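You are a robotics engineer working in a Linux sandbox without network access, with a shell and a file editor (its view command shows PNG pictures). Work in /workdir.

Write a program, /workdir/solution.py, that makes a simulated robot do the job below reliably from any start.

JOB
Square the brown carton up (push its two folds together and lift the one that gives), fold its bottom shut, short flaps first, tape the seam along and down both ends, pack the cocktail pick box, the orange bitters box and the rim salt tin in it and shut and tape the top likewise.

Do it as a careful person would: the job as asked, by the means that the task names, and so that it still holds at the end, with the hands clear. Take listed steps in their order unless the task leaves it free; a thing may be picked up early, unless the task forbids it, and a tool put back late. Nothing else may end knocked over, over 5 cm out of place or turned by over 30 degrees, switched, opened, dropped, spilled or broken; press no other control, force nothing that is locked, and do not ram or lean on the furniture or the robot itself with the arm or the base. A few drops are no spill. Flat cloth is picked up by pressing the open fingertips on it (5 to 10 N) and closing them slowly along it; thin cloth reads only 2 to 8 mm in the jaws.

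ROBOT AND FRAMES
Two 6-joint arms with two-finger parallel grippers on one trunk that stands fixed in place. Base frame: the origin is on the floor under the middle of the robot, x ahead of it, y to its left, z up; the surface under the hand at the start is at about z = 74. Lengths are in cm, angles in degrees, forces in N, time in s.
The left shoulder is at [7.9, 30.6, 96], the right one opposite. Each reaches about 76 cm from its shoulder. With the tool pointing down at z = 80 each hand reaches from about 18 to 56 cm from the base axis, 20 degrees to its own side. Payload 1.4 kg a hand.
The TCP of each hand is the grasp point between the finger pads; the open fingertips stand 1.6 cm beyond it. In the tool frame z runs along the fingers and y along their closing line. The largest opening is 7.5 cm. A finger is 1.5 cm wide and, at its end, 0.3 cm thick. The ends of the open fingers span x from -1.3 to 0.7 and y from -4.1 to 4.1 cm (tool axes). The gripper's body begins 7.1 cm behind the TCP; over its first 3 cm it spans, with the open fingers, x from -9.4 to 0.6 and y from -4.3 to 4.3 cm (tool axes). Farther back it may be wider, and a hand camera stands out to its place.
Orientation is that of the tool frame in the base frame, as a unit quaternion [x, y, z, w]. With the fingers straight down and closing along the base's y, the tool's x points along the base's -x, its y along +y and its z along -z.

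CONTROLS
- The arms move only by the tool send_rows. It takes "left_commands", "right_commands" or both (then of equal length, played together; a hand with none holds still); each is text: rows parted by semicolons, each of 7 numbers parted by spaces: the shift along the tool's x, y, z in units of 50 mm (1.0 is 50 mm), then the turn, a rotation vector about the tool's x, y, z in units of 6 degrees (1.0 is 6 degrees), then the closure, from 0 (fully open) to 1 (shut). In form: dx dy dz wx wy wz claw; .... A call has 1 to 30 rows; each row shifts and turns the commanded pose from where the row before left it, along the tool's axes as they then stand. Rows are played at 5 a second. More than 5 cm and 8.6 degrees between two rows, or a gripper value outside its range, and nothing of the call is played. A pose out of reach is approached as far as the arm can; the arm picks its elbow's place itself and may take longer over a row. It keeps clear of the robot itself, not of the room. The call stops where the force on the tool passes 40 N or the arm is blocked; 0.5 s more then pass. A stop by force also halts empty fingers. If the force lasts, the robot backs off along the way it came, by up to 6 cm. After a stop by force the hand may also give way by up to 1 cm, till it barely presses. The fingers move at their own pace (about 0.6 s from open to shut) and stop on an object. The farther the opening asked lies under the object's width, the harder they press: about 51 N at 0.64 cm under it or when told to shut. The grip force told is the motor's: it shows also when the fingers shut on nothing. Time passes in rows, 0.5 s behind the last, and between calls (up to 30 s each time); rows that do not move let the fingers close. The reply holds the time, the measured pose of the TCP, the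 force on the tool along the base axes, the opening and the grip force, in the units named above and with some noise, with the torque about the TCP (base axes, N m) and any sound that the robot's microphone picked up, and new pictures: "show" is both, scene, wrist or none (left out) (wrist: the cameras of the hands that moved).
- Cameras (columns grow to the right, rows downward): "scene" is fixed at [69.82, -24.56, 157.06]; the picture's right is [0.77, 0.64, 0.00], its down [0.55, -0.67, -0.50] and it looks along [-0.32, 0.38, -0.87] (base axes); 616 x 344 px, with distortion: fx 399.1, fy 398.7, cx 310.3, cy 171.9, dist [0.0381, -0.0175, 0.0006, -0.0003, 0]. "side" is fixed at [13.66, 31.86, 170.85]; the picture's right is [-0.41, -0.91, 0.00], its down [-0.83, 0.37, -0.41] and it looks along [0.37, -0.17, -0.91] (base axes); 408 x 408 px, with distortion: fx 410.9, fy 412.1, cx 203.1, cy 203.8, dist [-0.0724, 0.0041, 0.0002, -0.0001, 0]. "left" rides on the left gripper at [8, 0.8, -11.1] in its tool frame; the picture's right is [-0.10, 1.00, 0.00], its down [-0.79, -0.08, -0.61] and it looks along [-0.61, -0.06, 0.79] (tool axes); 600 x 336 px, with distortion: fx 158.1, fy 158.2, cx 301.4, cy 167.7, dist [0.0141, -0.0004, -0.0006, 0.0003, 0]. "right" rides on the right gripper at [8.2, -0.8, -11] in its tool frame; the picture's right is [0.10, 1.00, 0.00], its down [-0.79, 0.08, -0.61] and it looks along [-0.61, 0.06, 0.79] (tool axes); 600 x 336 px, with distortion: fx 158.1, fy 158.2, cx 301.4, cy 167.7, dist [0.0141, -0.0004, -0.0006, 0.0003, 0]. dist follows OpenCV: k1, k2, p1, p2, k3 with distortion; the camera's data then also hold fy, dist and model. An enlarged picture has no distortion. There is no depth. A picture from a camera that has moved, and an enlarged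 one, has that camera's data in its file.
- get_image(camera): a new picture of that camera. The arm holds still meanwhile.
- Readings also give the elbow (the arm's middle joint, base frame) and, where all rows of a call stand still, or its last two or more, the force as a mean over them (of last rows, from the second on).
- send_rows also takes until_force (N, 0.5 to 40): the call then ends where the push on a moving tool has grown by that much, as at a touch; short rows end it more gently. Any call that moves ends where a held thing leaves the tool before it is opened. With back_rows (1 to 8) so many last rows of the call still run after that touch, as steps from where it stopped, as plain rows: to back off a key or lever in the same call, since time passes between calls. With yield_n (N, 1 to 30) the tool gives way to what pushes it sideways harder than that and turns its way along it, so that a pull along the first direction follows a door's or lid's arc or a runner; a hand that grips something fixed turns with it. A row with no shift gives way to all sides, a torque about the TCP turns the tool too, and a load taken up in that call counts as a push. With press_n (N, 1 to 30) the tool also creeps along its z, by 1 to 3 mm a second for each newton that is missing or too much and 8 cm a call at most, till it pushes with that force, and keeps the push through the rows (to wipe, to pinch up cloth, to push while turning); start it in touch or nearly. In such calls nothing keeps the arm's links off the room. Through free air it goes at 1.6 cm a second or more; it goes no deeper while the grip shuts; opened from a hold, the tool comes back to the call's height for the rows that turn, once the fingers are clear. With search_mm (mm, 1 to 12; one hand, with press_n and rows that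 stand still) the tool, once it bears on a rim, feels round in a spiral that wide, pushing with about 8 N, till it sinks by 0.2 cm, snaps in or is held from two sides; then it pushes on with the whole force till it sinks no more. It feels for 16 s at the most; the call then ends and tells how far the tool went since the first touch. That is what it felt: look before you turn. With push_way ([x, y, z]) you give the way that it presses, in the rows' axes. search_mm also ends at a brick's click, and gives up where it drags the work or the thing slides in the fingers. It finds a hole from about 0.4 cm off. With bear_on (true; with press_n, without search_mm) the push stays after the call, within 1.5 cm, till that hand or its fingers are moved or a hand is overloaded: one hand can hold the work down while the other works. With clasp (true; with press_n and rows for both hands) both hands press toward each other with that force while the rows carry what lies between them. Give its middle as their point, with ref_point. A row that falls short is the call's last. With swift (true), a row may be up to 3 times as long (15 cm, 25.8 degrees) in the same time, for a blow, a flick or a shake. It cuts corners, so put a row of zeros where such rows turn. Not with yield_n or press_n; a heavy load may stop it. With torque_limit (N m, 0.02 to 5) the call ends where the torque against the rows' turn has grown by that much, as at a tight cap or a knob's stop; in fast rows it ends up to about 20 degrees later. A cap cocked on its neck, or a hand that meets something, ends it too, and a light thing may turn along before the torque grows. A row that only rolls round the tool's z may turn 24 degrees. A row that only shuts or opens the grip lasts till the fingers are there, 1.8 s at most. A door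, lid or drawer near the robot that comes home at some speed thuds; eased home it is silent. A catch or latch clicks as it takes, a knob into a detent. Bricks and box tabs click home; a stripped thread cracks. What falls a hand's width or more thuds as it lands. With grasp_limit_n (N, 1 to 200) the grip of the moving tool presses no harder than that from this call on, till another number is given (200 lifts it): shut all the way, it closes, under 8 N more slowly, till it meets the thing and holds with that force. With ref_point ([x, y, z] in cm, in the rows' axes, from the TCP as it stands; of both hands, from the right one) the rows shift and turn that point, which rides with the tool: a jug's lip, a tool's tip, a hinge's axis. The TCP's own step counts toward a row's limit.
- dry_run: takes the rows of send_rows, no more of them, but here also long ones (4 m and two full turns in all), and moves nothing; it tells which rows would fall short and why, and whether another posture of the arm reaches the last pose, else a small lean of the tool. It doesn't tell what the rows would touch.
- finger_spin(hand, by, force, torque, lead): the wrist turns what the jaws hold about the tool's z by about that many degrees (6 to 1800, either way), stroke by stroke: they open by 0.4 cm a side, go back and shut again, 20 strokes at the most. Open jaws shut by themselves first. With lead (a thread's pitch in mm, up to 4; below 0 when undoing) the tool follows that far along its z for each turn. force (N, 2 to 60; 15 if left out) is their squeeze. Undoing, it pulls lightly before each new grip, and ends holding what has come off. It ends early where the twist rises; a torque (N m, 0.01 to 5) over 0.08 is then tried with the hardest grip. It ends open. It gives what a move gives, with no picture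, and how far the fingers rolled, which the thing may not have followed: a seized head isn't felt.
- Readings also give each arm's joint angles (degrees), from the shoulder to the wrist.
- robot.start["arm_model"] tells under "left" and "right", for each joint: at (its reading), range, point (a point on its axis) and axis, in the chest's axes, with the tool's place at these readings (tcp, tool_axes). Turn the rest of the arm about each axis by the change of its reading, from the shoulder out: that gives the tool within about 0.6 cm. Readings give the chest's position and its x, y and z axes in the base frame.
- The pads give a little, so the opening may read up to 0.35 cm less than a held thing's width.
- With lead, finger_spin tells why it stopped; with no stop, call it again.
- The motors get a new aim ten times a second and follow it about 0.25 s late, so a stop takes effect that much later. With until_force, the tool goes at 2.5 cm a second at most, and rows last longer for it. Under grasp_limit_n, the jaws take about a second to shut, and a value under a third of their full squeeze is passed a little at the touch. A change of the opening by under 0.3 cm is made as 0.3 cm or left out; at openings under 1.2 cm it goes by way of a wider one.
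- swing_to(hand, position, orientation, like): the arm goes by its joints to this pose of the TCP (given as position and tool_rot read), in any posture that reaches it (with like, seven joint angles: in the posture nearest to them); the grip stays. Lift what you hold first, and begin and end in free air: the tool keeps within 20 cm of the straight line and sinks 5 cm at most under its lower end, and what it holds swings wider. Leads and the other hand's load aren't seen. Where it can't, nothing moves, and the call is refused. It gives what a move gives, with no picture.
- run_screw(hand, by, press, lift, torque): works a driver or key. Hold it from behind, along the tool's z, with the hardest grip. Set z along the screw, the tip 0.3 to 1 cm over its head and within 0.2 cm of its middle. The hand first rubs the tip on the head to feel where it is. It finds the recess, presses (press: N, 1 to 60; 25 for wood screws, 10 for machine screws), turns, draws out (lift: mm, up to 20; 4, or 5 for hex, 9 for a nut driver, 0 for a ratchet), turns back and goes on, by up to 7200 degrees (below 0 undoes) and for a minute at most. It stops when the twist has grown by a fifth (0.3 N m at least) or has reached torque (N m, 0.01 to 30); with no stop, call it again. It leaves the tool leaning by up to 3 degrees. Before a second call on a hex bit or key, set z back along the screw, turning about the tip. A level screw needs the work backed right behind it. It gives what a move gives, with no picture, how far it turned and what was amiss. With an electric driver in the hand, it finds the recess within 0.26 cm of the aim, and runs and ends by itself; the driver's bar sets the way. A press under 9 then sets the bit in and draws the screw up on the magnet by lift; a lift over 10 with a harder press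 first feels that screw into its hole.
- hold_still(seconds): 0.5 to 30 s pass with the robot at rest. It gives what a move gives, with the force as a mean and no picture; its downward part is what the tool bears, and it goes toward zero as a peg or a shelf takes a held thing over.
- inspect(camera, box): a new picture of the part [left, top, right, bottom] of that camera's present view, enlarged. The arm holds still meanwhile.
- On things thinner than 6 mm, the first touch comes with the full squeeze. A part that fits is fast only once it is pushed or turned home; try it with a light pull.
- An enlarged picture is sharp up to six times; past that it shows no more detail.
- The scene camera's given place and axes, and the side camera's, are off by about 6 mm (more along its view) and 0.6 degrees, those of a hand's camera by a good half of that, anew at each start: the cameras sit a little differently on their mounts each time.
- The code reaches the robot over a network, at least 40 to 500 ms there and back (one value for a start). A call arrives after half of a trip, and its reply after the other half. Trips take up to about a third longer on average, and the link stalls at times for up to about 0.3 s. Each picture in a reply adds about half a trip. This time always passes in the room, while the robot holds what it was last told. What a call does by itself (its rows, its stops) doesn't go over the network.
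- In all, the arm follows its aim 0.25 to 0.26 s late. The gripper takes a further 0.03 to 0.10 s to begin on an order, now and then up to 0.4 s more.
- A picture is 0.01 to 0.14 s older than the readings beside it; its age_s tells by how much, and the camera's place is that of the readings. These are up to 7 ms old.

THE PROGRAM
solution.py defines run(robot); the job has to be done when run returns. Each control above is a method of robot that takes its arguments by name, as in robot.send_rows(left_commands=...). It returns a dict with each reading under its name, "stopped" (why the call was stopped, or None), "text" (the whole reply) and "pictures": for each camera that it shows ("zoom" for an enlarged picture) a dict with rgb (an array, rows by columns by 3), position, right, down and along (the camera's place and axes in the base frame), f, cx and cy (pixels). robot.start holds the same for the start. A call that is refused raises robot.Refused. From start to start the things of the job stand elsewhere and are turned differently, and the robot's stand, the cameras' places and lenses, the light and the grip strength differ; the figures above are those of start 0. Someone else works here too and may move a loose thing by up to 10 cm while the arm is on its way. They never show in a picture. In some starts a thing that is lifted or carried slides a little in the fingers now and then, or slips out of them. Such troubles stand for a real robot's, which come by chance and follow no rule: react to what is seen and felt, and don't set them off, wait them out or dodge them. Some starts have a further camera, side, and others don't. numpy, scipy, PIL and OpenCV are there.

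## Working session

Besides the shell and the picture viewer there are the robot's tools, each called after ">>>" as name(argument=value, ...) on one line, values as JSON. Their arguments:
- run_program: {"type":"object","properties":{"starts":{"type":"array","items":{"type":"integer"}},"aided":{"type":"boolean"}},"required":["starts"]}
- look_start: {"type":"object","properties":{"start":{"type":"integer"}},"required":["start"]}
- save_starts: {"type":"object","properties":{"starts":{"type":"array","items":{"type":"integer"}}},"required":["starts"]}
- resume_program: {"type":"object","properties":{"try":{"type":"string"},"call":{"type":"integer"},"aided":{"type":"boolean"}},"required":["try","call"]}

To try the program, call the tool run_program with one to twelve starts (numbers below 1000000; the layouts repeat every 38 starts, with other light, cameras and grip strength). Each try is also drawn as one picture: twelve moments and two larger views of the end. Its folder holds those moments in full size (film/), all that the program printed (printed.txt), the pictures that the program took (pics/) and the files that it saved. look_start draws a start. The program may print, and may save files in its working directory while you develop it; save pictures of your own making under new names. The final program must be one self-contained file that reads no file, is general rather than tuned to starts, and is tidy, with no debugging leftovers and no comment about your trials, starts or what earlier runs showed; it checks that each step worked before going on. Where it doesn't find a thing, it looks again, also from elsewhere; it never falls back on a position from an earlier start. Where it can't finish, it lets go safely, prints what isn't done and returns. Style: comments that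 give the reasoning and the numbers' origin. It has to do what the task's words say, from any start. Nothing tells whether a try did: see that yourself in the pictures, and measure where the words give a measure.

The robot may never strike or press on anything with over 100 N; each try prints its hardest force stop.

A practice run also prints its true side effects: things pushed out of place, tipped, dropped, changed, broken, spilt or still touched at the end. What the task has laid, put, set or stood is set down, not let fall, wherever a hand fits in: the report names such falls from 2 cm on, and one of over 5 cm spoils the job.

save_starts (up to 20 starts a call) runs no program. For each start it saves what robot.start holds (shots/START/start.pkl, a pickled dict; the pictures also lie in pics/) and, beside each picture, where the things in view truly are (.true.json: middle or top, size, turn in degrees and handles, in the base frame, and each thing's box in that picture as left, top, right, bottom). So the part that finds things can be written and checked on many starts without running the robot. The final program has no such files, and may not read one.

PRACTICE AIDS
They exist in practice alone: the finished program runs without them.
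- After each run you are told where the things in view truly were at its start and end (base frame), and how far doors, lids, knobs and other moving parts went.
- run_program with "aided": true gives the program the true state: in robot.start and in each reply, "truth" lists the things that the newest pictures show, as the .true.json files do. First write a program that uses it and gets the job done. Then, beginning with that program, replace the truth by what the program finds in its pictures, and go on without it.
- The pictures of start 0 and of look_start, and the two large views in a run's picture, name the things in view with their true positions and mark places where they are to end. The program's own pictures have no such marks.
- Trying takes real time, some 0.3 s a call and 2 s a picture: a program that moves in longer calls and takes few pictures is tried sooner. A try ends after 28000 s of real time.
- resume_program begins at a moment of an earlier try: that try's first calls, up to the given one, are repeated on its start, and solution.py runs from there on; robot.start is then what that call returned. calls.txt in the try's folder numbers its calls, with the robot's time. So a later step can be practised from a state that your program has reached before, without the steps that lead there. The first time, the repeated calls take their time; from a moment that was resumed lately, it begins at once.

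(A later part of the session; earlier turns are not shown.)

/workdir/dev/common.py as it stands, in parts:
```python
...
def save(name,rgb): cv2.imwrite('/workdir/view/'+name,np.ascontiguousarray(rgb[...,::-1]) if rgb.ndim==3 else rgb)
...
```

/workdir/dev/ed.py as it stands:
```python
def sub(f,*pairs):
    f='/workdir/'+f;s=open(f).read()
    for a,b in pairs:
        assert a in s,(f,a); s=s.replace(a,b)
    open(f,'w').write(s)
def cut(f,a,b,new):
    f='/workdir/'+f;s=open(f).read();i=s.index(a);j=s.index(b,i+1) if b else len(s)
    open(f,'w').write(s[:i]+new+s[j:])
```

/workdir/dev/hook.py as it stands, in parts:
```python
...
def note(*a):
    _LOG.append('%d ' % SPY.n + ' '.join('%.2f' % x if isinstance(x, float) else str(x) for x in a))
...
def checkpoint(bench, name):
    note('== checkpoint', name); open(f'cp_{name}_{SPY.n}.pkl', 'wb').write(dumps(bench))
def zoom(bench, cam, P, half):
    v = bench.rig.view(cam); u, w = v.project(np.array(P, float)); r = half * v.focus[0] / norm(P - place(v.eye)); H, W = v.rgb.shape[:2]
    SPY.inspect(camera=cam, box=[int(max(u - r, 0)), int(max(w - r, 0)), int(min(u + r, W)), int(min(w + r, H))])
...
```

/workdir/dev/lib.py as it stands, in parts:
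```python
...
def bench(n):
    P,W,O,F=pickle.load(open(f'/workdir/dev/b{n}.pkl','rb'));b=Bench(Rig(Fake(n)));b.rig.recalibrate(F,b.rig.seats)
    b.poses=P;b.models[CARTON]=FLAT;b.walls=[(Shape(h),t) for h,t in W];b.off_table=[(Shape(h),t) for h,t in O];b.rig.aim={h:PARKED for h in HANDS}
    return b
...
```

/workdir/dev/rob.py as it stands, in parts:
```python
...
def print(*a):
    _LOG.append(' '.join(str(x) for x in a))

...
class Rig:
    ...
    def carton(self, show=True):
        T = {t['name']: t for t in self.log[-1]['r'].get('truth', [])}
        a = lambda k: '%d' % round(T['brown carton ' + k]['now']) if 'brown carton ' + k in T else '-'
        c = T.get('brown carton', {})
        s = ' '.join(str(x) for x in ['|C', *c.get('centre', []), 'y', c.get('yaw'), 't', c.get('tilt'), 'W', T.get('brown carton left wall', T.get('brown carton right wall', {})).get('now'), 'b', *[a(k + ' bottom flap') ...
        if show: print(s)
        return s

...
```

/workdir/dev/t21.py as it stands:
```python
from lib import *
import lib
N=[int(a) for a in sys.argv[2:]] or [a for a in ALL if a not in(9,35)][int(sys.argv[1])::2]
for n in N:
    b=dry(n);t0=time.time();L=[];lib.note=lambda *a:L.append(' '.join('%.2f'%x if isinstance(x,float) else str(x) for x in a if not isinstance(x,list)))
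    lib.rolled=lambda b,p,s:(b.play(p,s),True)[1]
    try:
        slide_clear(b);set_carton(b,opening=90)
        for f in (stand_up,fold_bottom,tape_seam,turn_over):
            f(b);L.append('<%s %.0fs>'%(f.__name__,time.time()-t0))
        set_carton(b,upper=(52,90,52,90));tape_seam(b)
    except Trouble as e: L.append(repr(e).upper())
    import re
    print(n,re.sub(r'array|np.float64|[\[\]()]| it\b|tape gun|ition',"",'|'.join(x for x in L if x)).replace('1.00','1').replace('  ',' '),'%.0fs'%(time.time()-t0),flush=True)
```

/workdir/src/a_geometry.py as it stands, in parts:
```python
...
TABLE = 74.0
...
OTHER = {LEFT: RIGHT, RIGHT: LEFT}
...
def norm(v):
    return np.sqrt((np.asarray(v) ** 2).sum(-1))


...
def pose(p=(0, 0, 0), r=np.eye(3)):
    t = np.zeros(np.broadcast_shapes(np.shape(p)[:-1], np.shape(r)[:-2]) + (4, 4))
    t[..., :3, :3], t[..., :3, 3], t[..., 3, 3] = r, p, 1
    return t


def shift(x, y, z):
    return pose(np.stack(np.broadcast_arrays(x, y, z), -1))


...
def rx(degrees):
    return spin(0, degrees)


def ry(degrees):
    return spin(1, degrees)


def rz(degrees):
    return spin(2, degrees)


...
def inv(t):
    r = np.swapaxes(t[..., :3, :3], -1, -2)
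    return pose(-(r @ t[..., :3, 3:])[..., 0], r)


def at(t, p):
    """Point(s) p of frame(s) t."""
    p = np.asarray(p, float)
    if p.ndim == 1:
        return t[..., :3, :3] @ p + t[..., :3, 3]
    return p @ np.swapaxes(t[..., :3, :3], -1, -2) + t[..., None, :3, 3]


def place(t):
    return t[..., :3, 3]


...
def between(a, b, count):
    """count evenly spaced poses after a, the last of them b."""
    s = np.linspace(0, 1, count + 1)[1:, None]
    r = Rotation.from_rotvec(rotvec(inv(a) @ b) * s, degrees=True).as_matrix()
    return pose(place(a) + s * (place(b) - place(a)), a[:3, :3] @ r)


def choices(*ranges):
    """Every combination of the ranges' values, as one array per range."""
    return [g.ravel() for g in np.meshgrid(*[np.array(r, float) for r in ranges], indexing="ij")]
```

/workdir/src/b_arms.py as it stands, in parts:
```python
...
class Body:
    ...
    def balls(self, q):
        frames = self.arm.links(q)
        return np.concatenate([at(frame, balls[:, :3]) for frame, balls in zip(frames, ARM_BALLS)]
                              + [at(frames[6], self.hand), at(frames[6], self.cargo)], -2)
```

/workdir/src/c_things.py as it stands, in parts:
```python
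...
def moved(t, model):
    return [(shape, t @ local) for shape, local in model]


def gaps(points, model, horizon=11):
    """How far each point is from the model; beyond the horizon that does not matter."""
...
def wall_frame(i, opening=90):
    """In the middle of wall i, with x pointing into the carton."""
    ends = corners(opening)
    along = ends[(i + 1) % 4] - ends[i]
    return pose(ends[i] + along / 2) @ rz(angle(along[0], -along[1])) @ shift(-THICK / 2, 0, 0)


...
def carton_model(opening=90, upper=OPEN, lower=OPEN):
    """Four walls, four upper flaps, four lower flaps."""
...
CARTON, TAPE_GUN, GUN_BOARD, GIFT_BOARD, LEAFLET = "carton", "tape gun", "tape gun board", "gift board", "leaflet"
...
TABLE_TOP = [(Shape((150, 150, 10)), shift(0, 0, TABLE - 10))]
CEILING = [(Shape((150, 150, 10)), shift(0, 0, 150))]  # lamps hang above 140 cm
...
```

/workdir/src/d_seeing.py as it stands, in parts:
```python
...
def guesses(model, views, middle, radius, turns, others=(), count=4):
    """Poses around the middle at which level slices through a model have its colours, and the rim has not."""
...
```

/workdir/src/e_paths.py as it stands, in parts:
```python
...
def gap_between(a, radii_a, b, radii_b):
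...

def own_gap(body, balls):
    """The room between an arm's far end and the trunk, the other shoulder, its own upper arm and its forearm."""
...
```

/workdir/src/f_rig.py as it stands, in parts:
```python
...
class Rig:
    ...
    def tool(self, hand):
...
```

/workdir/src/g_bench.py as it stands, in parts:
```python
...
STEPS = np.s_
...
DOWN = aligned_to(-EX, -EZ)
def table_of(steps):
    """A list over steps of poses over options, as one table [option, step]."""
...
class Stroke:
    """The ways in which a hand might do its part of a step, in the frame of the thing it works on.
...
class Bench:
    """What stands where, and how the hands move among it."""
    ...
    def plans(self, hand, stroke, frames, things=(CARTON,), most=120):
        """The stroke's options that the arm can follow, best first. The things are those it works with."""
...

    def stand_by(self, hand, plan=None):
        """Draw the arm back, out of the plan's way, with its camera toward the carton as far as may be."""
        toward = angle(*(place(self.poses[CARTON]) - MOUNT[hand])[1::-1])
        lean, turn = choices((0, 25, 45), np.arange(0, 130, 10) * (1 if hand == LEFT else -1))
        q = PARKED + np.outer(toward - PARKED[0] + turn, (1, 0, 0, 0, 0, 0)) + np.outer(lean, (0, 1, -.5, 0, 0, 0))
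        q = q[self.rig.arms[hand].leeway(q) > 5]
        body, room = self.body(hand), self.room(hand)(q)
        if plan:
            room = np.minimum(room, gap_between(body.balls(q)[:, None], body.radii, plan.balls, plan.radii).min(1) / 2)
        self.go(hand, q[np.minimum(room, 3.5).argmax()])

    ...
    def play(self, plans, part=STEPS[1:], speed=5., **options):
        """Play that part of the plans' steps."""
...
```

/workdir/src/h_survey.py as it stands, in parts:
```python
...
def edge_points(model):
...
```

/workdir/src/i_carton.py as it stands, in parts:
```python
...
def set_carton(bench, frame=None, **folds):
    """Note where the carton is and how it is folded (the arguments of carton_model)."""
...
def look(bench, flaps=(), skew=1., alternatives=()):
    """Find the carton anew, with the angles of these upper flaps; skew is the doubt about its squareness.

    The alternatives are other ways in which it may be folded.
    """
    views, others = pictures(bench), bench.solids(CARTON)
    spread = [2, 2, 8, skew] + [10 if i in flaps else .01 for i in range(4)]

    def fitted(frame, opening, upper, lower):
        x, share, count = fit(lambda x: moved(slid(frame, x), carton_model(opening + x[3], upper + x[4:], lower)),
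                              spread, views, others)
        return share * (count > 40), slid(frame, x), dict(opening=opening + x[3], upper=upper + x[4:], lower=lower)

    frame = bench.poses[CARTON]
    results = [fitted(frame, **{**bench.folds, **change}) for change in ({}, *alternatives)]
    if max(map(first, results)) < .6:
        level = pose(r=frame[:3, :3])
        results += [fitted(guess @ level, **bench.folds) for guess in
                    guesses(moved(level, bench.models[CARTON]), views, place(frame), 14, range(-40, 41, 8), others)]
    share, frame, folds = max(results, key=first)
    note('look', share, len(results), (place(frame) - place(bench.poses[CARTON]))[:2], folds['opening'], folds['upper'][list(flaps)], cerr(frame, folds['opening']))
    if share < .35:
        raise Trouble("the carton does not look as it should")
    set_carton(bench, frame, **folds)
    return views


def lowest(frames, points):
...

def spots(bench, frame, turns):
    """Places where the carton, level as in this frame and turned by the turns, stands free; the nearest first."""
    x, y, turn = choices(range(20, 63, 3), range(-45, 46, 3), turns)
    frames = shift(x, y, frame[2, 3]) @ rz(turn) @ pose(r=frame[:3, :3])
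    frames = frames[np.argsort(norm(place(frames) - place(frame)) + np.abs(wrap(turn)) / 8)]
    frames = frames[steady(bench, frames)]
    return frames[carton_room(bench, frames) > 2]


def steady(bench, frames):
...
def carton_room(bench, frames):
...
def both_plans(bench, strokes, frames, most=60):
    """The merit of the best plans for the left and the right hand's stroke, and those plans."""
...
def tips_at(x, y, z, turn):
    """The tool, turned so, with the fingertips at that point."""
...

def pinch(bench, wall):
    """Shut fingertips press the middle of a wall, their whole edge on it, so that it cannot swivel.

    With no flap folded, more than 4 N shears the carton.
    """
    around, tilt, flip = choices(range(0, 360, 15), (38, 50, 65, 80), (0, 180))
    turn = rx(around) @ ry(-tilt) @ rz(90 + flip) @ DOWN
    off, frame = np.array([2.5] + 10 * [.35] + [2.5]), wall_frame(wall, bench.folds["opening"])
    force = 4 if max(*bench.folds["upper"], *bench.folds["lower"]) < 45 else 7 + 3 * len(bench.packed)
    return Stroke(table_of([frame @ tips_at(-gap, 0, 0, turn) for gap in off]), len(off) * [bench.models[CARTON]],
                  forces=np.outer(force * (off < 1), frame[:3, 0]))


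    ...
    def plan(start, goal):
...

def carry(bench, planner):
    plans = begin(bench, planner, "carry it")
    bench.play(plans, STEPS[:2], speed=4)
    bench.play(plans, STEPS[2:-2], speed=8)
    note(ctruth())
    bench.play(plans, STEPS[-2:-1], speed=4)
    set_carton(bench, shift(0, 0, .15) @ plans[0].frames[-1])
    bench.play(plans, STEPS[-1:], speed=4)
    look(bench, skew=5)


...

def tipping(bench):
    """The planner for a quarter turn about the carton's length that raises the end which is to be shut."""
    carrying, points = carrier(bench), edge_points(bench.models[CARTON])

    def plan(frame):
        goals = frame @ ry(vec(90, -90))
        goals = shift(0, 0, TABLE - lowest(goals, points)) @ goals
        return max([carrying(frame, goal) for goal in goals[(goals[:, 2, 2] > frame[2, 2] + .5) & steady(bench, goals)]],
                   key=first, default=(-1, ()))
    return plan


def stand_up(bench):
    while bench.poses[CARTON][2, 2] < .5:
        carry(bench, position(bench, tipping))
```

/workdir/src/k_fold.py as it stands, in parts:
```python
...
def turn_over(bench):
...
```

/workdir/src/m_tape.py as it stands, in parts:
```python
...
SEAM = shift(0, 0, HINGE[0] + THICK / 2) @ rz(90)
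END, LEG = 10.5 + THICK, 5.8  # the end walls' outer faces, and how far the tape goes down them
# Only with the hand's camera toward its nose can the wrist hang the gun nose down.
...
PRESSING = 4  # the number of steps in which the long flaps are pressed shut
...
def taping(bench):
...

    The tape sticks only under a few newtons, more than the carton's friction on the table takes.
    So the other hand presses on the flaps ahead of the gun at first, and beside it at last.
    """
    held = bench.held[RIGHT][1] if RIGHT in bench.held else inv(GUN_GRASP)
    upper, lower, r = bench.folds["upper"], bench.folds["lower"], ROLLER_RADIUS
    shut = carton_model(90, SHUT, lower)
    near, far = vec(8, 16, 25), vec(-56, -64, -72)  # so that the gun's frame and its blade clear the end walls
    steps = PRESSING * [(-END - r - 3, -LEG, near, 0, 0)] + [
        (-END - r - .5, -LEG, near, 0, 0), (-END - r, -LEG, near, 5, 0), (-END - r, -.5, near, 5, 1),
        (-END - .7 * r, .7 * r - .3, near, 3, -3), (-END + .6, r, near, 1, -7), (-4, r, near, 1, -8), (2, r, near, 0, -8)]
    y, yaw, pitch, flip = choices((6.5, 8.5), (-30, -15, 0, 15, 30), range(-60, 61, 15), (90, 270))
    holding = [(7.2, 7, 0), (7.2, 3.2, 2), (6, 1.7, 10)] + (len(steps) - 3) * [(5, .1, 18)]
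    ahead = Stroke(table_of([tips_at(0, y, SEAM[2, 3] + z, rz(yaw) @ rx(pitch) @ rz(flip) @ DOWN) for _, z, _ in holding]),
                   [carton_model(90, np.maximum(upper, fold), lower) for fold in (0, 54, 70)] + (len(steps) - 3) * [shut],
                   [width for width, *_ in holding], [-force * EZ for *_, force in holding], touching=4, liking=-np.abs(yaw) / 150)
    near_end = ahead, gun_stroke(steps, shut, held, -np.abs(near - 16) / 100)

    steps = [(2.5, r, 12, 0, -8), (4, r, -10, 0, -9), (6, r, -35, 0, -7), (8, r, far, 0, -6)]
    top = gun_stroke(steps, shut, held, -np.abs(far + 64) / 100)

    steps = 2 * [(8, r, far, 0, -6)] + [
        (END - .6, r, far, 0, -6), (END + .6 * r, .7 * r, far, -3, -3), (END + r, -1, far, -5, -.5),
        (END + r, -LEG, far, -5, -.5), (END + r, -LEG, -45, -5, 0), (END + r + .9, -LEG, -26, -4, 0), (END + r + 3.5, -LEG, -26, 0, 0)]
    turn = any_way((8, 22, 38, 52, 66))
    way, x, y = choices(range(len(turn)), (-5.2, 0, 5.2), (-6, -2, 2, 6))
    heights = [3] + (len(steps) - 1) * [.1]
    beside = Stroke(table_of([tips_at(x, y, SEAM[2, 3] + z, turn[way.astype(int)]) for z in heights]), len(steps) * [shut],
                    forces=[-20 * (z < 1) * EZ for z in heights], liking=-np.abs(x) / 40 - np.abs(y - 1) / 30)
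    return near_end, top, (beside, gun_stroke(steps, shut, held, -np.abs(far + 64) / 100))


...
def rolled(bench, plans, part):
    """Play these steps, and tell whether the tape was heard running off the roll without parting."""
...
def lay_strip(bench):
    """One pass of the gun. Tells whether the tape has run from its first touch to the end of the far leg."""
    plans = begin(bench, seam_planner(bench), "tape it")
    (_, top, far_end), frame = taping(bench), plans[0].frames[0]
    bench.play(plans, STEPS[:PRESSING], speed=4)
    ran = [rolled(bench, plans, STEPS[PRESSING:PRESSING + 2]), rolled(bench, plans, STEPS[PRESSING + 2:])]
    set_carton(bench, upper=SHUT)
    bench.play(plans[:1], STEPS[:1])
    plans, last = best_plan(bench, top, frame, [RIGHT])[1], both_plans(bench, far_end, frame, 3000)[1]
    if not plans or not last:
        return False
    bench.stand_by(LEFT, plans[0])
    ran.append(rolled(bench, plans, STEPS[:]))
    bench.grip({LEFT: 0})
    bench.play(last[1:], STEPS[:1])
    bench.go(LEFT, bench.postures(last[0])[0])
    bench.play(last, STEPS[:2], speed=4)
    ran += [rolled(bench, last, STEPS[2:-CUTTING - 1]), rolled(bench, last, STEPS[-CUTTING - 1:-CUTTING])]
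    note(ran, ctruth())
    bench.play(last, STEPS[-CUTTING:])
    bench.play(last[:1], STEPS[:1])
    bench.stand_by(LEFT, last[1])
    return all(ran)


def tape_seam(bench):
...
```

View /workdir/view/p.png

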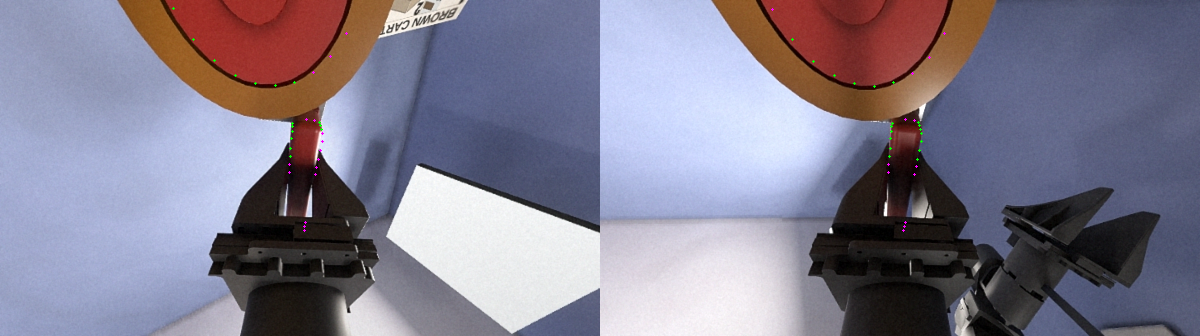

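```bash
cd /workdir/dev && ./C 050 243 256; ls ../runs/050_start0/film; python3 - <<'E'
from common import *
import cv2
f=sorted(glob.glob('/workdir/runs/050_start0/film/*.png'))
save('p.png',cv2.imread('/workdir/runs/050_start0/film.png')[400:600,:,::-1])
E
```

```text
243 [36.5  7.1 99.1] 0.0 [1 0 0] [ 65.7  -7.7 105.4] 2.17 [-4  0 -3] C 40.9 -3.5 86.6 -29.0 90 87 98 98 52 52 0 - 0 1 
244 [36.4  7.2 99. ] 7.21 [1 0 1] [ 65.7  -7.7 105.4] 2.17 [-3  0 -4] C 40.9 -3.5 86.6 -29.0 90 87 98 98 52 52 0 - 0 1 
249 [35.8  7.8 91. ] 4.97 [-9  6 30] [ 65.7  -7.7 105.4] 2.17 [-3  0 -4] C 41.0 -4.2 86.6 -31.0 90 87 98 98 90 90 0 - 3 -1 
250 [35.8  7.8 91. ] 4.97 [-10   7  31] [ 62.9  -6.1 104.9] 2.17 [ 8 -2 -3] C 41.0 -4.2 86.6 -31.0 90 87 98 98 90 90 0 - 3 -1 
251 [35.8  7.8 91. ] 4.97 [-10   6  31] [ 57.8  -3.4 111. ] 2.27 [11 -4 -2] C 41.0 -4.2 86.6 -31.0 90 87 98 98 90 90 0 - 3 -1 
252 [35.8  7.8 91. ] 4.97 [-10   8  32] [ 54.7  -1.8 111.5] 2.45 [13 -5 -3] C 41.0 -4.2 86.6 -31.0 90 87 98 98 90 90 0 - 3 -1 
253 [36.5  7.2 98.9] 7.17 [1 0 0] [ 51.3   0.2 109.1] 2.17 [ 3  0 -3] C 30.4 3.2 86.6 -33.0 90 89 98 98 53 53 - 0 0 1 
254 [ 30.2  32.2 103.4] 7.17 [ 0  0 -1] [ 51.3   0.2 109. ] 2.17 [ 2  0 -3] C 30.3 3.3 86.6 -33.0 90 89 98 98 53 53 0 0 - 1 
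255 [ 30.2  32.2 103.4] 7.17 [ 0  0 -1] [ 37.8   7.5 107.8] 2.17 [ 1  1 -2] C 24.9 6.7 86.6 -36.0 90 87 98 98 53 53 0 0 - 1 
256 [ 30.2  32.2 103.4] 7.17 [ 0  0 -1] [ 27.8  14.3 105.8] 2.17 [ 1 -1  0] C 25.1 8.4 86.6 -31.0 90 88 98 98 60 53 - 0 0 1 
00_494s.png
01_508s.png
02_528s.png
03_571s.png
04_590s.png
05_616s.png
06_635s.png
07_648s.png
08_679s.png
09_753s.png
10_776s.png
11_778s.png
```

View /workdir/view/p.png

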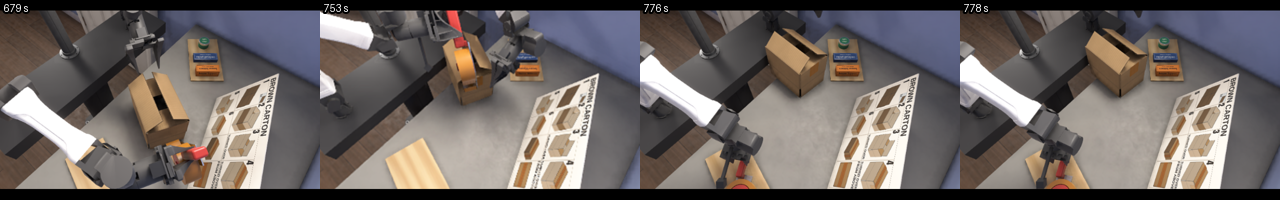

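```bash
cd /workdir/dev && cat > /tmp/e.py <<'E'
import sys;sys.path.insert(0,'/workdir/dev')
from ed import *
cut('src/m_tape.py',"    steps = PRESSING * [","    y, yaw, pitch, flip","""    # At an edge, the roller is let round it before the push changes direction, or it would catch there.
    steps = PRESSING * [(-END - r - 3, -LEG, near, 0, 0)] + [
        (-END - r - .5, -LEG, near, 0, 0), (-END - r, -LEG, near, 4, 0), (-END - r, -2.5, near, 4, 0), (-END - r, -.5, near, 4, 0),
        (-END + 1.3, r + .2, near, 0, 0), (-END + 1.7, r, near, 0, -7), (-4, r, near, 0, -8), (2, r, near, 0, -8)]
""")
cut('src/m_tape.py',"        (END - .6, r, far, 0, -6), (END + .6","    turn = any_way","""        (END - .6, r, far, 0, -6), (END + r + .2, -1.3, far, 0, 0), (END + r, -1.6, far, -4, 0), (END + r, -2.5, far, -4, 0),
        (END + r, -LEG, far, -4, 0), (END + r, -LEG, -45, -4, 0), (END + r + .9, -LEG, -26, -3, 0), (END + r + 3.5, -LEG, -26, 0, 0)]
""")
sub('src/m_tape.py',("[(5, .1, 18)]","[(5, .3, 16)]"),("[.1]\n","[.3]\n"),("-20 * (z < 1)","-17 * (z < 1)"),("THICK, 5.8","THICK, 5.5"),
("""STEPS[PRESSING:PRESSING + 2]), rolled(bench, plans, STEPS[PRESSING + 2:])]
""","""STEPS[PRESSING:PRESSING + 3]), rolled(bench, plans, STEPS[PRESSING + 3:])]
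    if not all(ran) or bench.lag(plans[1]) > 3:
        note(ran, bench.lag(plans[1]))
        bench.play(plans[1:], STEPS[::-1])
        bench.play(plans[:1], STEPS[:1])
        return False
"""))
sub('src/g_bench.py',("    def stand_by(","""    def lag(self, plan):
        \"\"\"How far the hand's working point is from where the plan ends.\"\"\"
        touch = plan.stroke.touch
        return norm(at(self.rig.tool(plan.hand), touch) - at(plan.frames[-1] @ plan.tools[-1], touch))

    def stand_by("""))
cut('src/i_carton.py',"    frame = bench.poses[CARTON]\n    results","    share, frame, folds = max","""    frame, states = bench.poses[CARTON], [{**bench.folds, **change} for change in ({}, *alternatives)]
    results, level = [fitted(frame, **state) for state in states], pose(r=frame[:3, :3])
    for state in states:
        if max(map(first, results)) < .55:
            results += [fitted(guess @ level, **state) for guess in
                        guesses(moved(level, carton_model(**state)), views, place(frame), 22, range(-88, 89, 8), others)]
""")
E
python3 /tmp/e.py; cat > w3.py <<'E'
_lay=lay_strip
def lay_strip(bench):
    checkpoint(bench,'gun');return _lay(bench)
def main(bench):
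    rig=bench.rig
    set_carton(bench,upper=(52,95,52,95))
    tape_seam(bench);checkpoint(bench,'taped')
    for c in rig.seats: zoom(bench,c,place(bench.poses[CARTON]),17)
    turn_over(bench);checkpoint(bench,'flipped')
    for c in rig.seats: zoom(bench,c,place(bench.poses[CARTON]),17)
E
./B w3.py 046 f293
```

```text
/workdir/runs/046_start0/cp_f293_178.pkl
```

>>> resume_program(try="046_start0", call=178, aided=true)

```text
start 0: the program ran to its end; ended at 894 s after 164 calls; force stops 0; side effects: none; picture: runs/051_start0/film.png
truly, at the start (base frame, cm): brown carton middle [41.3, 12.3, 74.2], turned -105.0 degrees; cocktail pick box middle [41.1, 44.8, 76.0], turned -141.0 degrees; brown carton inside top [37.0, 13.5, 81.8], turned -105.0 degrees; orange bitters box middle [46.7, 37.8, 76.9], turned -141.0 degrees; rim salt tin middle [35.3, 52.0, 76.8], turned -141.0 degrees; brown carton back bottom flap middle [28.8, 0.1, 75.1], turned to 0.0 degrees (shut 90.0, open 0.0); brown carton back wall middle [37.4, -2.2, 75.1], turned to 178.0 degrees (shut 90.0, open 0.0); gift board middle [40.8, 45.2, 74.4], turned -141.0 degrees; brown carton front bottom flap middle [32.7, 14.6, 74.2], turned to 0.0 degrees (shut 90.0, open 0.0); brown carton back top flap middle [46.0, -4.5, 75.1], turned to 0.0 degrees (shut 90.0, open 0.0); brown carton left bottom flap middle [33.9, 17.4, 74.8], turned to 0.0 degrees (shut 90.0, open 0.0); brown carton left wall middle [42.1, 15.2, 74.8], turned to 2.0 degrees (shut 90.0, open 0.0); brown carton front top flap middle [49.9, 10.0, 74.2], turned to 0.0 degrees (shut 90.0, open 0.0); brown carton left top flap middle [50.3, 13.0, 74.8], turned to 0.0 degrees (shut 90.0, open 0.0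); red tape gun middle [45.7, -29.5, 77.8], turned -17.0 degrees; tape gun board middle [46.1, -29.9, 74.4], turned -107.0 degrees
truly, at the end (base frame, cm): brown carton middle [42.7, 4.2, 89.5], turned -87.0 degrees; cocktail pick box middle [41.1, 44.8, 76.0], turned -141.0 degrees; brown carton inside top [47.1, 4.4, 81.9], turned -87.0 degrees; orange bitters box middle [46.7, 37.8, 76.9], turned -141.0 degrees; rim salt tin middle [35.3, 52.0, 76.8], turned -141.0 degrees; brown carton left wall middle [42.1, 14.5, 81.8], turned to 87.4 degrees (shut 90.0, open 0.0); brown carton right wall middle [43.2, -6.8, 81.8], turned to 87.4 degrees (shut 90.0, open 0.0); brown carton left bottom flap middle [46.5, 11.0, 82.0], turned to 97.7 degrees (shut 90.0, open 0.0); brown carton right bottom flap middle [47.2, -2.8, 81.7], turned to 97.6 degrees (shut 90.0, open 0.0); brown carton right top flap middle [34.8, -7.3, 81.9], turned to 0.0 degrees (shut 90.0, open 0.0); brown carton left top flap middle [33.6, 14.1, 81.8], turned to -0.0 degrees (shut 90.0, open 0.0); brown carton back bottom flap middle [47.7, 3.8, 78.0], turned to 90.4 degrees (shut 90.0, open 0.0); brown carton back wall middle [42.7, 3.5, 74.2], turned to 92.6 degrees (shut 90.0, open 0.0); brown carton front bottom flap middle [47.7, 4.4, 85.7], turned to 90.3 degrees (shut 90.0, open 0.0); brown carton back top flap middle [33.8, 3.0, 74.2], turned to 0.9 degrees (shut 90.0, open 0.0); brown carton front top flap middle [33.8, 3.7, 89.5], turned to -0.2 degrees (shut 90.0, open 0.0)
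truly, parts that move: brown carton back bottom flap turns from 90 (shut) to 0 (open) degrees: 0 at the start, 0 to 90.5 on the way, 90.4 at the end; brown carton back wall turns from 90 (shut) to 0 (open) degrees: 178 at the start, 92.6 to 178 on the way, 92.6 at the end; brown carton front bottom flap turns from 90 (shut) to 0 (open) degrees: 0 at the start, 0 to 90.5 on the way, 90.3 at the end; brown carton back top flap turns from 90 (shut) to 0 (open) degrees: 0 at the start, -0.4 to 1.5 on the way, 0.9 at the end; brown carton left bottom flap turns from 90 (shut) to 0 (open) degrees: 0 at the start, 0 to 97.9 on the way, 97.7 at the end; brown carton left wall turns from 90 (shut) to 0 (open) degrees: 2 at the start, 2 to 87.4 on the way, 87.4 at the end; brown carton front top flap turns from 90 (shut) to 0 (open) degrees: 0 at the start, -0.2 to 6.3 on the way, -0.2 at the end; brown carton left top flap turns from 90 (shut) to 0 (open) degrees: 0 at the start, 0 to 0 on the way, -0 at the end
```

```bash
cd /workdir/dev && ./F zoom 4 0 9 0.55 | tail -n +16
```

```text
229 take tape gun 1.00 right
235 locate tape gun 0.86 1 err [-0.6 -1.1 0. ] -0.5
239 == checkpoint gun
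239 tape it 1 ['left', 'right']
246 look 0.73 1 [ 0. -0.] 87.24 [] err [-0.7 -0.3 0.1] 0.8 |C 41.1 -3.5 86.6 y -30.0 t 90 W 87 b 98 98 52 52 t 0 0 1 -
248 heard rip
249 heard rip, rip, rip, rip
250 heard rip
253 heard rip
254 heard rip, rip
255 heard rip
260 heard rip, rip
261 heard rip
261 [True, True, True, True, True] |C 40.8 -4.2 86.6 y -30.0 t 90 W 87 b 98 98 90 90 t 0 0 6 -
262 heard snap
274 look 0.78 2 [-0.1 -0.2] 87.31 [90.3 90.9] err [-0.7 -0.2 0.1] 0.8 |C 41.0 -3.7 86.6 y -30.0 t 90 W 87 b 98 98 90 90 t 0 0 2 -
274 == checkpoint taped
278 position -1 0.98 (([44., 3.]), 0, 60)
278 carry it 0.91 ['left', 'right']
285 look 0.67 1 [ 0.7 -0.4] 93.27 [] err [-0.7 -0.3 0.1] 0.8 |C 41.0 -3.7 86.6 y -30.0 t 90 W 87 b 98 98 90 90 t 0 0 2 0
288 |C 37.9 3.5 88.5 y -88.0 t 92 W 87 b 98 98 90 90 t 0 0 1 0
294 look 0.80 1 [0.1 0.1] 92.99 [] err [-0.7 -0.3 0.1] 0.8 |C 37.8 3.5 86.6 y -88.0 t 90 W 87 b 98 98 90 90 t 0 0 1 0
294 carry it 0.91 ['left', 'right']
300 look 0.71 1 [-0. 0.1] 92.71 [] err [-0.7 -0.3 0.1] 0.8 |C 37.8 3.5 86.6 y -88.0 t 90 W 87 b 98 98 90 90 t 0 0 1 0
303 |C 45.8 3.3 90.3 y -90.0 t 176 W 87 b 98 98 90 90 t 0 0 0 1
309 look 0.83 1 [ 0.4 -0.2] 93.30 [] err [-0.7 -0.2 0. ] 0.8 |C 45.8 3.6 89.5 y -89.0 t 180 W 87 b 98 98 90 90 t 0 0 0 1
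309 position -1 1 (([41., 3.]), 1, 1)
309 carry it 1.00 ['left', 'right']
315 look 0.78 1 [ 0. -0.] 93.35 [] err [-0.7 -0.3 0. ] 0.8 |C 45.8 3.6 89.5 y -89.0 t 180 W 87 b 98 98 90 90 t 0 0 0 1
317 |C 41.7 3.4 90.4 y -88.0 t 176 W 87 b 98 98 90 90 t 0 0 0 1
323 look 0.84 1 [ 0.1 -0. ] 93.06 [] err [-0.8 -0.3 0. ] 0.9 |C 41.8 4.0 89.5 y -88.0 t 180 W 87 b 98 98 90 90 t 0 0 0 1
323 carry it 1.00 ['left', 'right']
329 look 0.67 1 [0. 0.] 93.25 [] err [-0.7 -0.2 0. ] 0.9 |C 41.8 4.0 89.5 y -88.0 t 180 W 87 b 98 98 90 90 t 0 0 0 1
332 |C 42.7 4.1 89.5 y -87.0 t 180 W 87 b 98 98 90 90 t 0 0 0 1
338 look 0.39 5 [-2.5 -0.6] 94.94 [] err [-0.3 -0.7 -2.6] 10.9 |C 42.7 4.2 89.5 y -87.0 t 180 W 87 b 98 98 90 90 t 0 0 0 1
338 == checkpoint flipped
4
```

View /workdir/view/p.png

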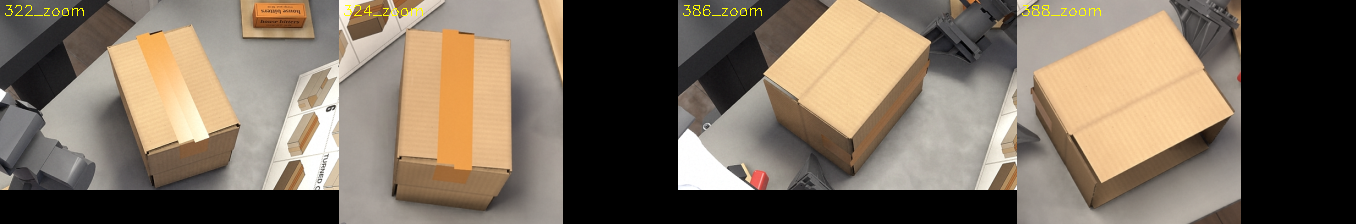

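```bash
cd /workdir/dev && ./C 051 247 263 | cut -c1-135; ./C 051 301 305| cut -c1-135; ./C 051 330 334| cut -c1-135
```

```text
247 [37.9  6.5 91.2] 5.04 [ 1  0 19] [ 66.   -7.7 105.6] 2.17 [-4  0 -3] C 41.1 -3.6 86.6 -30.0 90 87 98 98 90 90 0 0 1 - 
248 [37.9  6.5 91.2] 5.04 [ 0 -1 19] [ 62.9  -6.  107.9] 2.17 [ 3 -2 -5] C 41.1 -3.6 86.6 -30.0 90 87 98 98 90 90 0 0 1 - 
249 [37.9  6.5 91.2] 5.04 [ 0  0 20] [ 54.   -0.7 111.9] 2.17 [ 4 -1  4] C 41.1 -3.5 86.6 -30.0 90 87 98 98 90 90 0 0 1 - 
250 [37.9  6.5 91.2] 5.04 [ 0  1 18] [ 51.6   0.6 111.8] 2.17 [2 0 5] C 41.1 -3.5 86.6 -30.0 90 87 98 98 90 90 0 0 1 - 
251 [38.5  6.3 98.8] 6.96 [ 0 -1 -1] [ 51.5   0.6 111.8] 2.17 [3 0 5] C 41.1 -3.5 86.6 -30.0 90 87 98 98 90 90 0 0 1 - 
252 [ 30.2  32.3 103.4] 6.96 [0 0 0] [ 51.5   0.7 111.8] 2.17 [2 0 4] C 41.1 -3.5 86.6 -30.0 90 87 98 98 90 90 - 0 1 - 
253 [ 30.2  32.3 103.4] 6.96 [ 0 -1 -1] [ 39.    8.4 113.1] 2.17 [0 0 7] C 41.2 -3.5 86.6 -30.0 90 87 98 98 90 90 0 - 0 - 
254 [ 30.2  32.3 103.4] 6.96 [ 0  0 -1] [ 28.   14.9 108.1] 2.17 [ 0 -1  3] C 41.1 -3.5 86.6 -30.0 90 87 98 98 90 90 0 - 0 - 
255 [ 30.2  32.3 103.4] 6.96 [ 0  0 -1] [ 23.3  16.6 104.9] 2.17 [0 0 2] C 41.1 -3.5 86.6 -30.0 90 87 98 98 90 90 0 - 0 - 
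256 [ 30.1  32.2 103.4] 0.0 [0 0 0] [ 23.3  16.6 104.9] 2.17 [0 0 3] C 41.1 -3.5 86.6 -30.0 90 87 98 98 90 90 0 - 0 - 
257 [ 30.1  32.2 103.4] 0.0 [0 0 0] [ 25.   15.7 107.1] 2.17 [0 0 0] C 41.1 -3.5 86.6 -30.0 90 87 98 98 90 90 0 - 0 - 
258 [45.1  8.7 94.7] 0.0 [-3  0  0] [ 25.   15.7 107.1] 2.17 [0 0 0] C 41.1 -3.5 86.6 -30.0 90 87 98 98 90 90 0 0 0 - 
259 [44.7  9.2 91.7] 0.0 [ 0  3 24] [ 25.   15.7 107. ] 2.17 [0 0 0] C 40.8 -4.1 86.6 -30.0 90 87 98 98 90 90 0 0 6 - 
260 [44.7  9.1 91.7] 0.0 [ 0  2 23] [ 21.8  17.4 104.1] 2.17 [-3  2 -1] C 40.8 -4.2 86.6 -30.0 90 87 98 98 90 90 0 0 6 - 
261 [44.7  9.1 91.7] 0.0 [ 0  3 23] [ 21.8  17.4 101.2] 2.17 [-3  1 -3] C 40.8 -4.2 86.6 -30.0 90 87 98 98 90 90 0 0 6 - 
262 [44.7  9.  91.7] 0.0 [ 1  1 23] [ 26.4  14.8 106.9] 2.17 [ 0  0 -5] C 40.8 -4.2 86.6 -30.0 90 87 98 98 90 90 0 0 6 - 
263 [45.1  8.8 94.6] 0.0 [1 0 0] [ 26.4  14.8 106.9] 2.17 [ 0  0 -5] C 41.0 -3.7 86.6 -30.0 90 87 98 98 90 90 0 0 2 - 
301 [44.  13.8 86.8] 0.0 [ 0  8 -1] [44.7 -7.7 87.2] 0.0 [ 0 -8  1] C 38.2 3.4 86.6 -88.0 90 87 98 98 90 90 0 0 0 1 
302 [44.3 13.9 90.1] 0.0 [-3  5  0] [45.1 -7.8 90.1] 0.0 [-2 -6  0] C 41.5 3.1 94.7 -87.0 140 87 98 98 90 90 0 0 0 1 
303 [44.6 14.  83.9] 0.0 [-3  4  0] [45.  -7.7 84. ] 0.0 [-3 -6  1] C 45.8 3.3 90.3 -90.0 176 87 98 98 90 90 0 0 0 1 
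304 [44.4 13.9 82.1] 0.0 [0 4 1] [45.  -7.8 81.9] 0.0 [-1 -4  0] C 45.8 3.7 89.5 -89.0 180 87 98 98 90 90 0 0 0 1 
305 [44.4 16.4 81.6] 0.0 [-2  0  0] [ 45.1 -10.   81.9] 0.0 [1 0 0] C 45.8 3.6 89.5 -89.0 180 87 98 98 90 90 0 0 0 1 
330 [40.4 14.2 81.9] 0.0 [ 0 10  0] [41.2 -7.3 82.3] 0.0 [ 0 -8  1] C 42.3 4.1 89.5 -89.0 180 87 98 98 90 90 0 0 0 1 
331 [40.8 14.3 84.7] 0.0 [-2  4  0] [41.4 -7.4 84.9] 0.0 [-1 -5  0] C 41.3 3.8 91.8 -87.0 169 87 98 98 90 90 0 0 0 1 
332 [40.8 14.3 81.5] 0.0 [-3  6  2] [41.5 -7.3 81.9] 0.0 [-4 -6  2] C 42.7 4.1 89.5 -87.0 180 87 98 98 90 90 0 0 0 1 
333 [40.8 14.3 79.4] 0.0 [-3  6  0] [41.4 -7.4 79.9] 0.0 [ 0 -5  2] C 42.7 4.2 89.5 -87.0 180 87 98 98 90 90 0 0 0 1 
334 [40.6 16.6 79.1] 0.0 [-1  0  0] [41.8 -9.8 79.3] 0.0 [2 0 0] C 42.7 4.2 89.5 -87.0 180 87 98 98 90 90 0 0 0 1 
```

```bash
cd /workdir/dev
cat > /tmp/e.py <<'E'
import sys;sys.path.insert(0,'/workdir/dev')
from ed import *
cut('src/i_carton.py','def pinch(','def carry(','''def pinch(bench, wall, point, scenes):
    """Shut fingertips press a wall, level with the point. With no flap folded, more than 4 N shears the carton."""
    around, tilt, flip = choices(range(0, 360, 15), (38, 50, 65, 80), (0, 180))
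    turn = rx(around) @ ry(-tilt) @ rz(90 + flip) @ DOWN
    off, frame = np.array([2.5] + 10 * [.35] + [2.5]), wall_frame(wall, bench.folds["opening"])
    _, y, z = point @ frame[:3, :3]
    return Stroke(table_of([frame @ tips_at(-gap, y, z, turn) for gap in off]), scenes,
                  forces=np.outer((4 + 3 * len(bench.packed)) * (off < 1), frame[:3, 0]))


def carrier(bench, turn=0):
    """The planner for carrying the carton between both hands from one frame to another.

    It is pinched toward the side that is to be on top, so that its own weight swings it by
    that turn about its length.
    """
    model, level = bench.models[CARTON], bench.poses[CARTON] @ ry(turn)
    # The fingertips' friction stops the swing some degrees short.
    point, points = (level @ ry(turn / 15))[2, :3] * (4.5, 0, 3.7), edge_points(model)
    swings = pose(point) @ ry(-turn * np.linspace(1.4, -.6, 12).clip(0, 1)) @ pose(-point)
    walls = [wall for wall in range(4) if wall % 2 or not turn and abs(level[2, 2]) > .5]
    pinches = {wall: pinch(bench, wall, point, [moved(swing, model) for swing in swings]) for wall in walls}

    def plan(start, goal):
        held = start @ inv(swings[0])
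        way = np.concatenate([[held], between(held, goal, 7)])
        for height in (1.2, 7):
            lifted = shift(0, 0, np.maximum.accumulate(TABLE + height - lowest(way @ swings[2:-2], points))) @ way
            if carton_room(bench, lifted @ swings[2:-2]).min() > min(1, carton_room(bench, start) - .1):
                frames = np.concatenate([[held, held], lifted, [shift(0, 0, -.15) @ goal] * 2])
                return max([both_plans(bench, (pinches[wall], pinches[(wall + 2) % 4]), frames) for wall in walls], key=first)
        return -1, ()
    return plan


''')
cut('src/i_carton.py','def tipping(','def stand_up(','''def tipping(bench):
    """The planner for a quarter turn about the carton's length that raises the end which is to be shut."""
    carriers = {turn: carrier(bench, turn) for turn in (90, -90)
                if (bench.poses[CARTON] @ ry(turn) - bench.poses[CARTON])[2, 2] > .5}

    def plan(frame):
        goals = [(carrying, resting(bench, frame @ ry(turn))) for turn, carrying in carriers.items()]
        return max([carrying(frame, goal) for carrying, goal in goals if steady(bench, goal)], key=first, default=(-1, ()))
    return plan


''')
sub('src/i_carton.py',('def spots(','''def resting(bench, frame):
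    return shift(0, 0, TABLE - lowest(frame, edge_points(bench.models[CARTON]))) @ frame


def spots('''))
E
python3 /tmp/e.py; sed -i 's/for f in (stand_up,fold_bottom,tape_seam,turn_over):/for f in (stand_up,) if os.environ.get("Q") else (stand_up,fold_bottom,tape_seam,turn_over):/; s/^        set_carton(b,upper=(52,90,52,90));tape_seam(b)/        if os.environ.get("Q"): turn_over(b)\n        else: set_carton(b,upper=(52,90,52,90));tape_seam(b)/' t21.py; export Q=1; (python3 t21.py 0 & python3 t21.py 1; wait)
```

```text
0 carry 1|<stand_up 1s>|carry 1|carry 1 2s
7 carry 1|<stand_up 1s>|carry 1|carry 1 2s
13 carry 1|<stand_up 0s>|carry 1|carry 1 2s
21 carry 1|<stand_up 1s>|carry 1|carry 1 3s
17 slide -1.86 0.96 27.77 2.5 81.85 32.  3.  81.85|slide 1|carry 1|<stand_up 4s>|carry 1|carry 1 6s
22 carry 1|<stand_up 1s>|carry 1|carry 1 2s
12 slide -1 0.86 32.01 25.32 81.85 35.  30.  81.85|slide 1|carry 0.91|<stand_up 2s>|carry 1|carry 1 4s
16 slide -1 0.96 30.9 29.59 81.85 32.  30.  81.85|slide 1|carry 0.58|TROUBLE'THE LEFT ARM FINDS NO FREE WAY' 4s
3 slide -1.94 0.86 35.12 -16.06 81.85 35.  -18.  81.85|slide 1|carry 0.91|TROUBLE'THE RIGHT ARM FINDS NO FREE WAY' 4s
28 slide -1 0.86 38.74 -27.08 81.85 38.  -24.  81.85|slide 1|carry 1|TROUBLE'THE RIGHT ARM FINDS NO FREE WAY' 4s
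```

```bash
cd /workdir/dev && cat >> lib.py <<'E'
def why(b,hand,q):
    body,o=b.body(hand),b.body(OTHER[hand]);B=body.balls(q);d={k:moved(t,b.models[k]) for k,t in b.poses.items()};d.update(walls=b.walls,table=TABLE_TOP,ceil=CEILING)
    r={k:(gaps(B,m)-body.radii)[body.part>0].min() for k,m in d.items()};r['own']=own_gap(body,B)+1;r['other']=gap_between(B,body.radii,o.balls(b.rig.aim[o.arm.hand]),o.radii)
    return np.int32(q),{k:round(float(v),1) for k,v in r.items() if v<4}
_go=Bench.go
def go_(s,hand,goal,*a,**k):
    try: _go(s,hand,goal,*a,**k)
    except Trouble:
        print(hand,'from',*why(s,hand,s.rig.aim[hand]),'to',*why(s,hand,goal));raise
Bench.go=go_
E
export Q=1; python3 t21.py 0 16 3 28 | cut -c1-250
```

```text
left from [ -9  25 120  34   0 -39] {'carton': -1.6, 'table': 3.4} to [ 62  19 134  41 -54  76] {'carton': 2.0, 'orange bitters box': 2.1, 'own': 3.8}
16 slide -1 0.96 30.9 29.59 81.85 32.  30.  81.85|slide 1|carry 0.58|TROUBLE'THE LEFT ARM FINDS NO FREE WAY' 4s
right from [ 18  20 129  31   0 -72] {'carton': -1.6, 'table': 3.5} to [-25  22 126  44  35 -20] {'carton': 2.0}
3 slide -1.94 0.86 35.12 -16.06 81.85 35.  -18.  81.85|slide 1|carry 0.91|TROUBLE'THE RIGHT ARM FINDS NO FREE WAY' 4s
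right from [ -1  32 109  39   0  -7] {'carton': -1.8, 'table': 3.5} to [ -45   41  112   63   65 -105] {'carton': 2.1, 'tape gun': 2.4, 'tape gun board': 2.3, 'table': 2.3}
28 slide -1 0.86 38.74 -27.08 81.85 38.  -24.  81.85|slide 1|carry 1|TROUBLE'THE RIGHT ARM FINDS NO FREE WAY' 4s
```

```bash
cd /workdir/dev && sed -i 's/slide_clear(b);set_carton(b,opening=90)/slide_clear(b);set_carton(b,opening=90);b.rig.aim={h:PARKED for h in HANDS}/' t21.py; (python3 t21.py 0 16 3 & python3 t21.py 0 12 28; wait); cat > w4.py <<'E'
def main(bench):
    turn_over(bench);checkpoint(bench,'flipped')
    for h in HANDS: bench.stand_by(h)
    for c in bench.rig.seats: zoom(bench,c,place(bench.poses[CARTON]),17)
E
./B w4.py 051 taped
```

```text
16 slide -1 0.96 30.9 29.59 81.85 32.  30.  81.85|slide 1|carry 0.58|<stand_up 2s>|fold 0.69|pos -1 0.69 29., 24., -10, 10|carry 1|fold 0.69|fold 1|fold 1|<fold_bottom 25s>|fetch -1 1 -6., -6., 0., -75.0|take 1 right|pos -1 0.20 False|take 1 right|TROUBLE'THE HANDS CANNOT GET AT THE CARTON TO TAPE IT' 39s
12 slide -1 0.86 32.01 25.32 81.85 35.  30.  81.85|slide 1|carry 0.91|<stand_up 2s>|fold 0.69|pos -1 0.69 32., 30., -254, 16|carry 1|pos -1 0.69 32., 30., -254, 46|carry 0.88|pos -1 0.69 32., 30., -254, 46|carry 0.88|pos -1 0.69 32., 30., -254, 46|carry 0.88|pos -1 0.69 32., 30., -254, 46|carry 0.88|TROUBLE'THE HANDS CANNOT GET AT THE CARTON TO FOLD IT' 57s
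3 slide -1.94 0.86 35.12 -16.06 81.85 35.  -18.  81.85|slide 1|carry 0.91|<stand_up 2s>|fold 0.69|pos -1 0.69 35., -18., 11, -9|carry 1|fold 0.69|fold 1|fold 1|<fold_bottom 36s>|fetch -1 1 0., 0., 0., 15.0|take 1 right|pos -1 0.74 41., -21., 31, 11|carry 1|take 1 right|tape 0.74|<tape_seam 65s>|pos 0.44 0.91 41., -21., 21, 31|carry 1|carry 0.91|carry 0.71|<turn_over 70s>|take 1 right|tape 0.64 83s
left from [-60 -25 112  62   0   0] {} to [-70  63  51   9  41 -24] {'carton': 2.7, 'other': 2.9}
28 slide -1 0.86 38.74 -27.08 81.85 38.  -24.  81.85|slide 1|carry 1|<stand_up 2s>|fold 0.69|pos -1 0.57 41., -27., -84, 6|carry 0.58|pos -1 0.69 38., -27., -114, -54|carry 0.91|pos -1 0.69 38., -27., -114, -54|carry 0.70|pos -1 0.69 38., -27., -114, -84|carry 1|fold 0.69|fold 1|fold 1|<fold_bottom 92s>|fetch -1 1 0., 0., 0., 30.0|take 1 right|pos -1 0.74 44., -27., -144, -114|carry 1|take 1 right|tape 0.74|<tape_seam 107s>|pos -1 0.91 44., -27., -154, -144|carry 0.86|carry 0.91|carry 0.91|<turn_over 111s>|pos -1 0.63 41., -33., -204, -154|carry 1|take 1 right|tape 0.63|TROUBLE'THE LEFT ARM FINDS NO FREE WAY' 139s
/workdir/runs/051_start0/cp_taped_274.pkl
```

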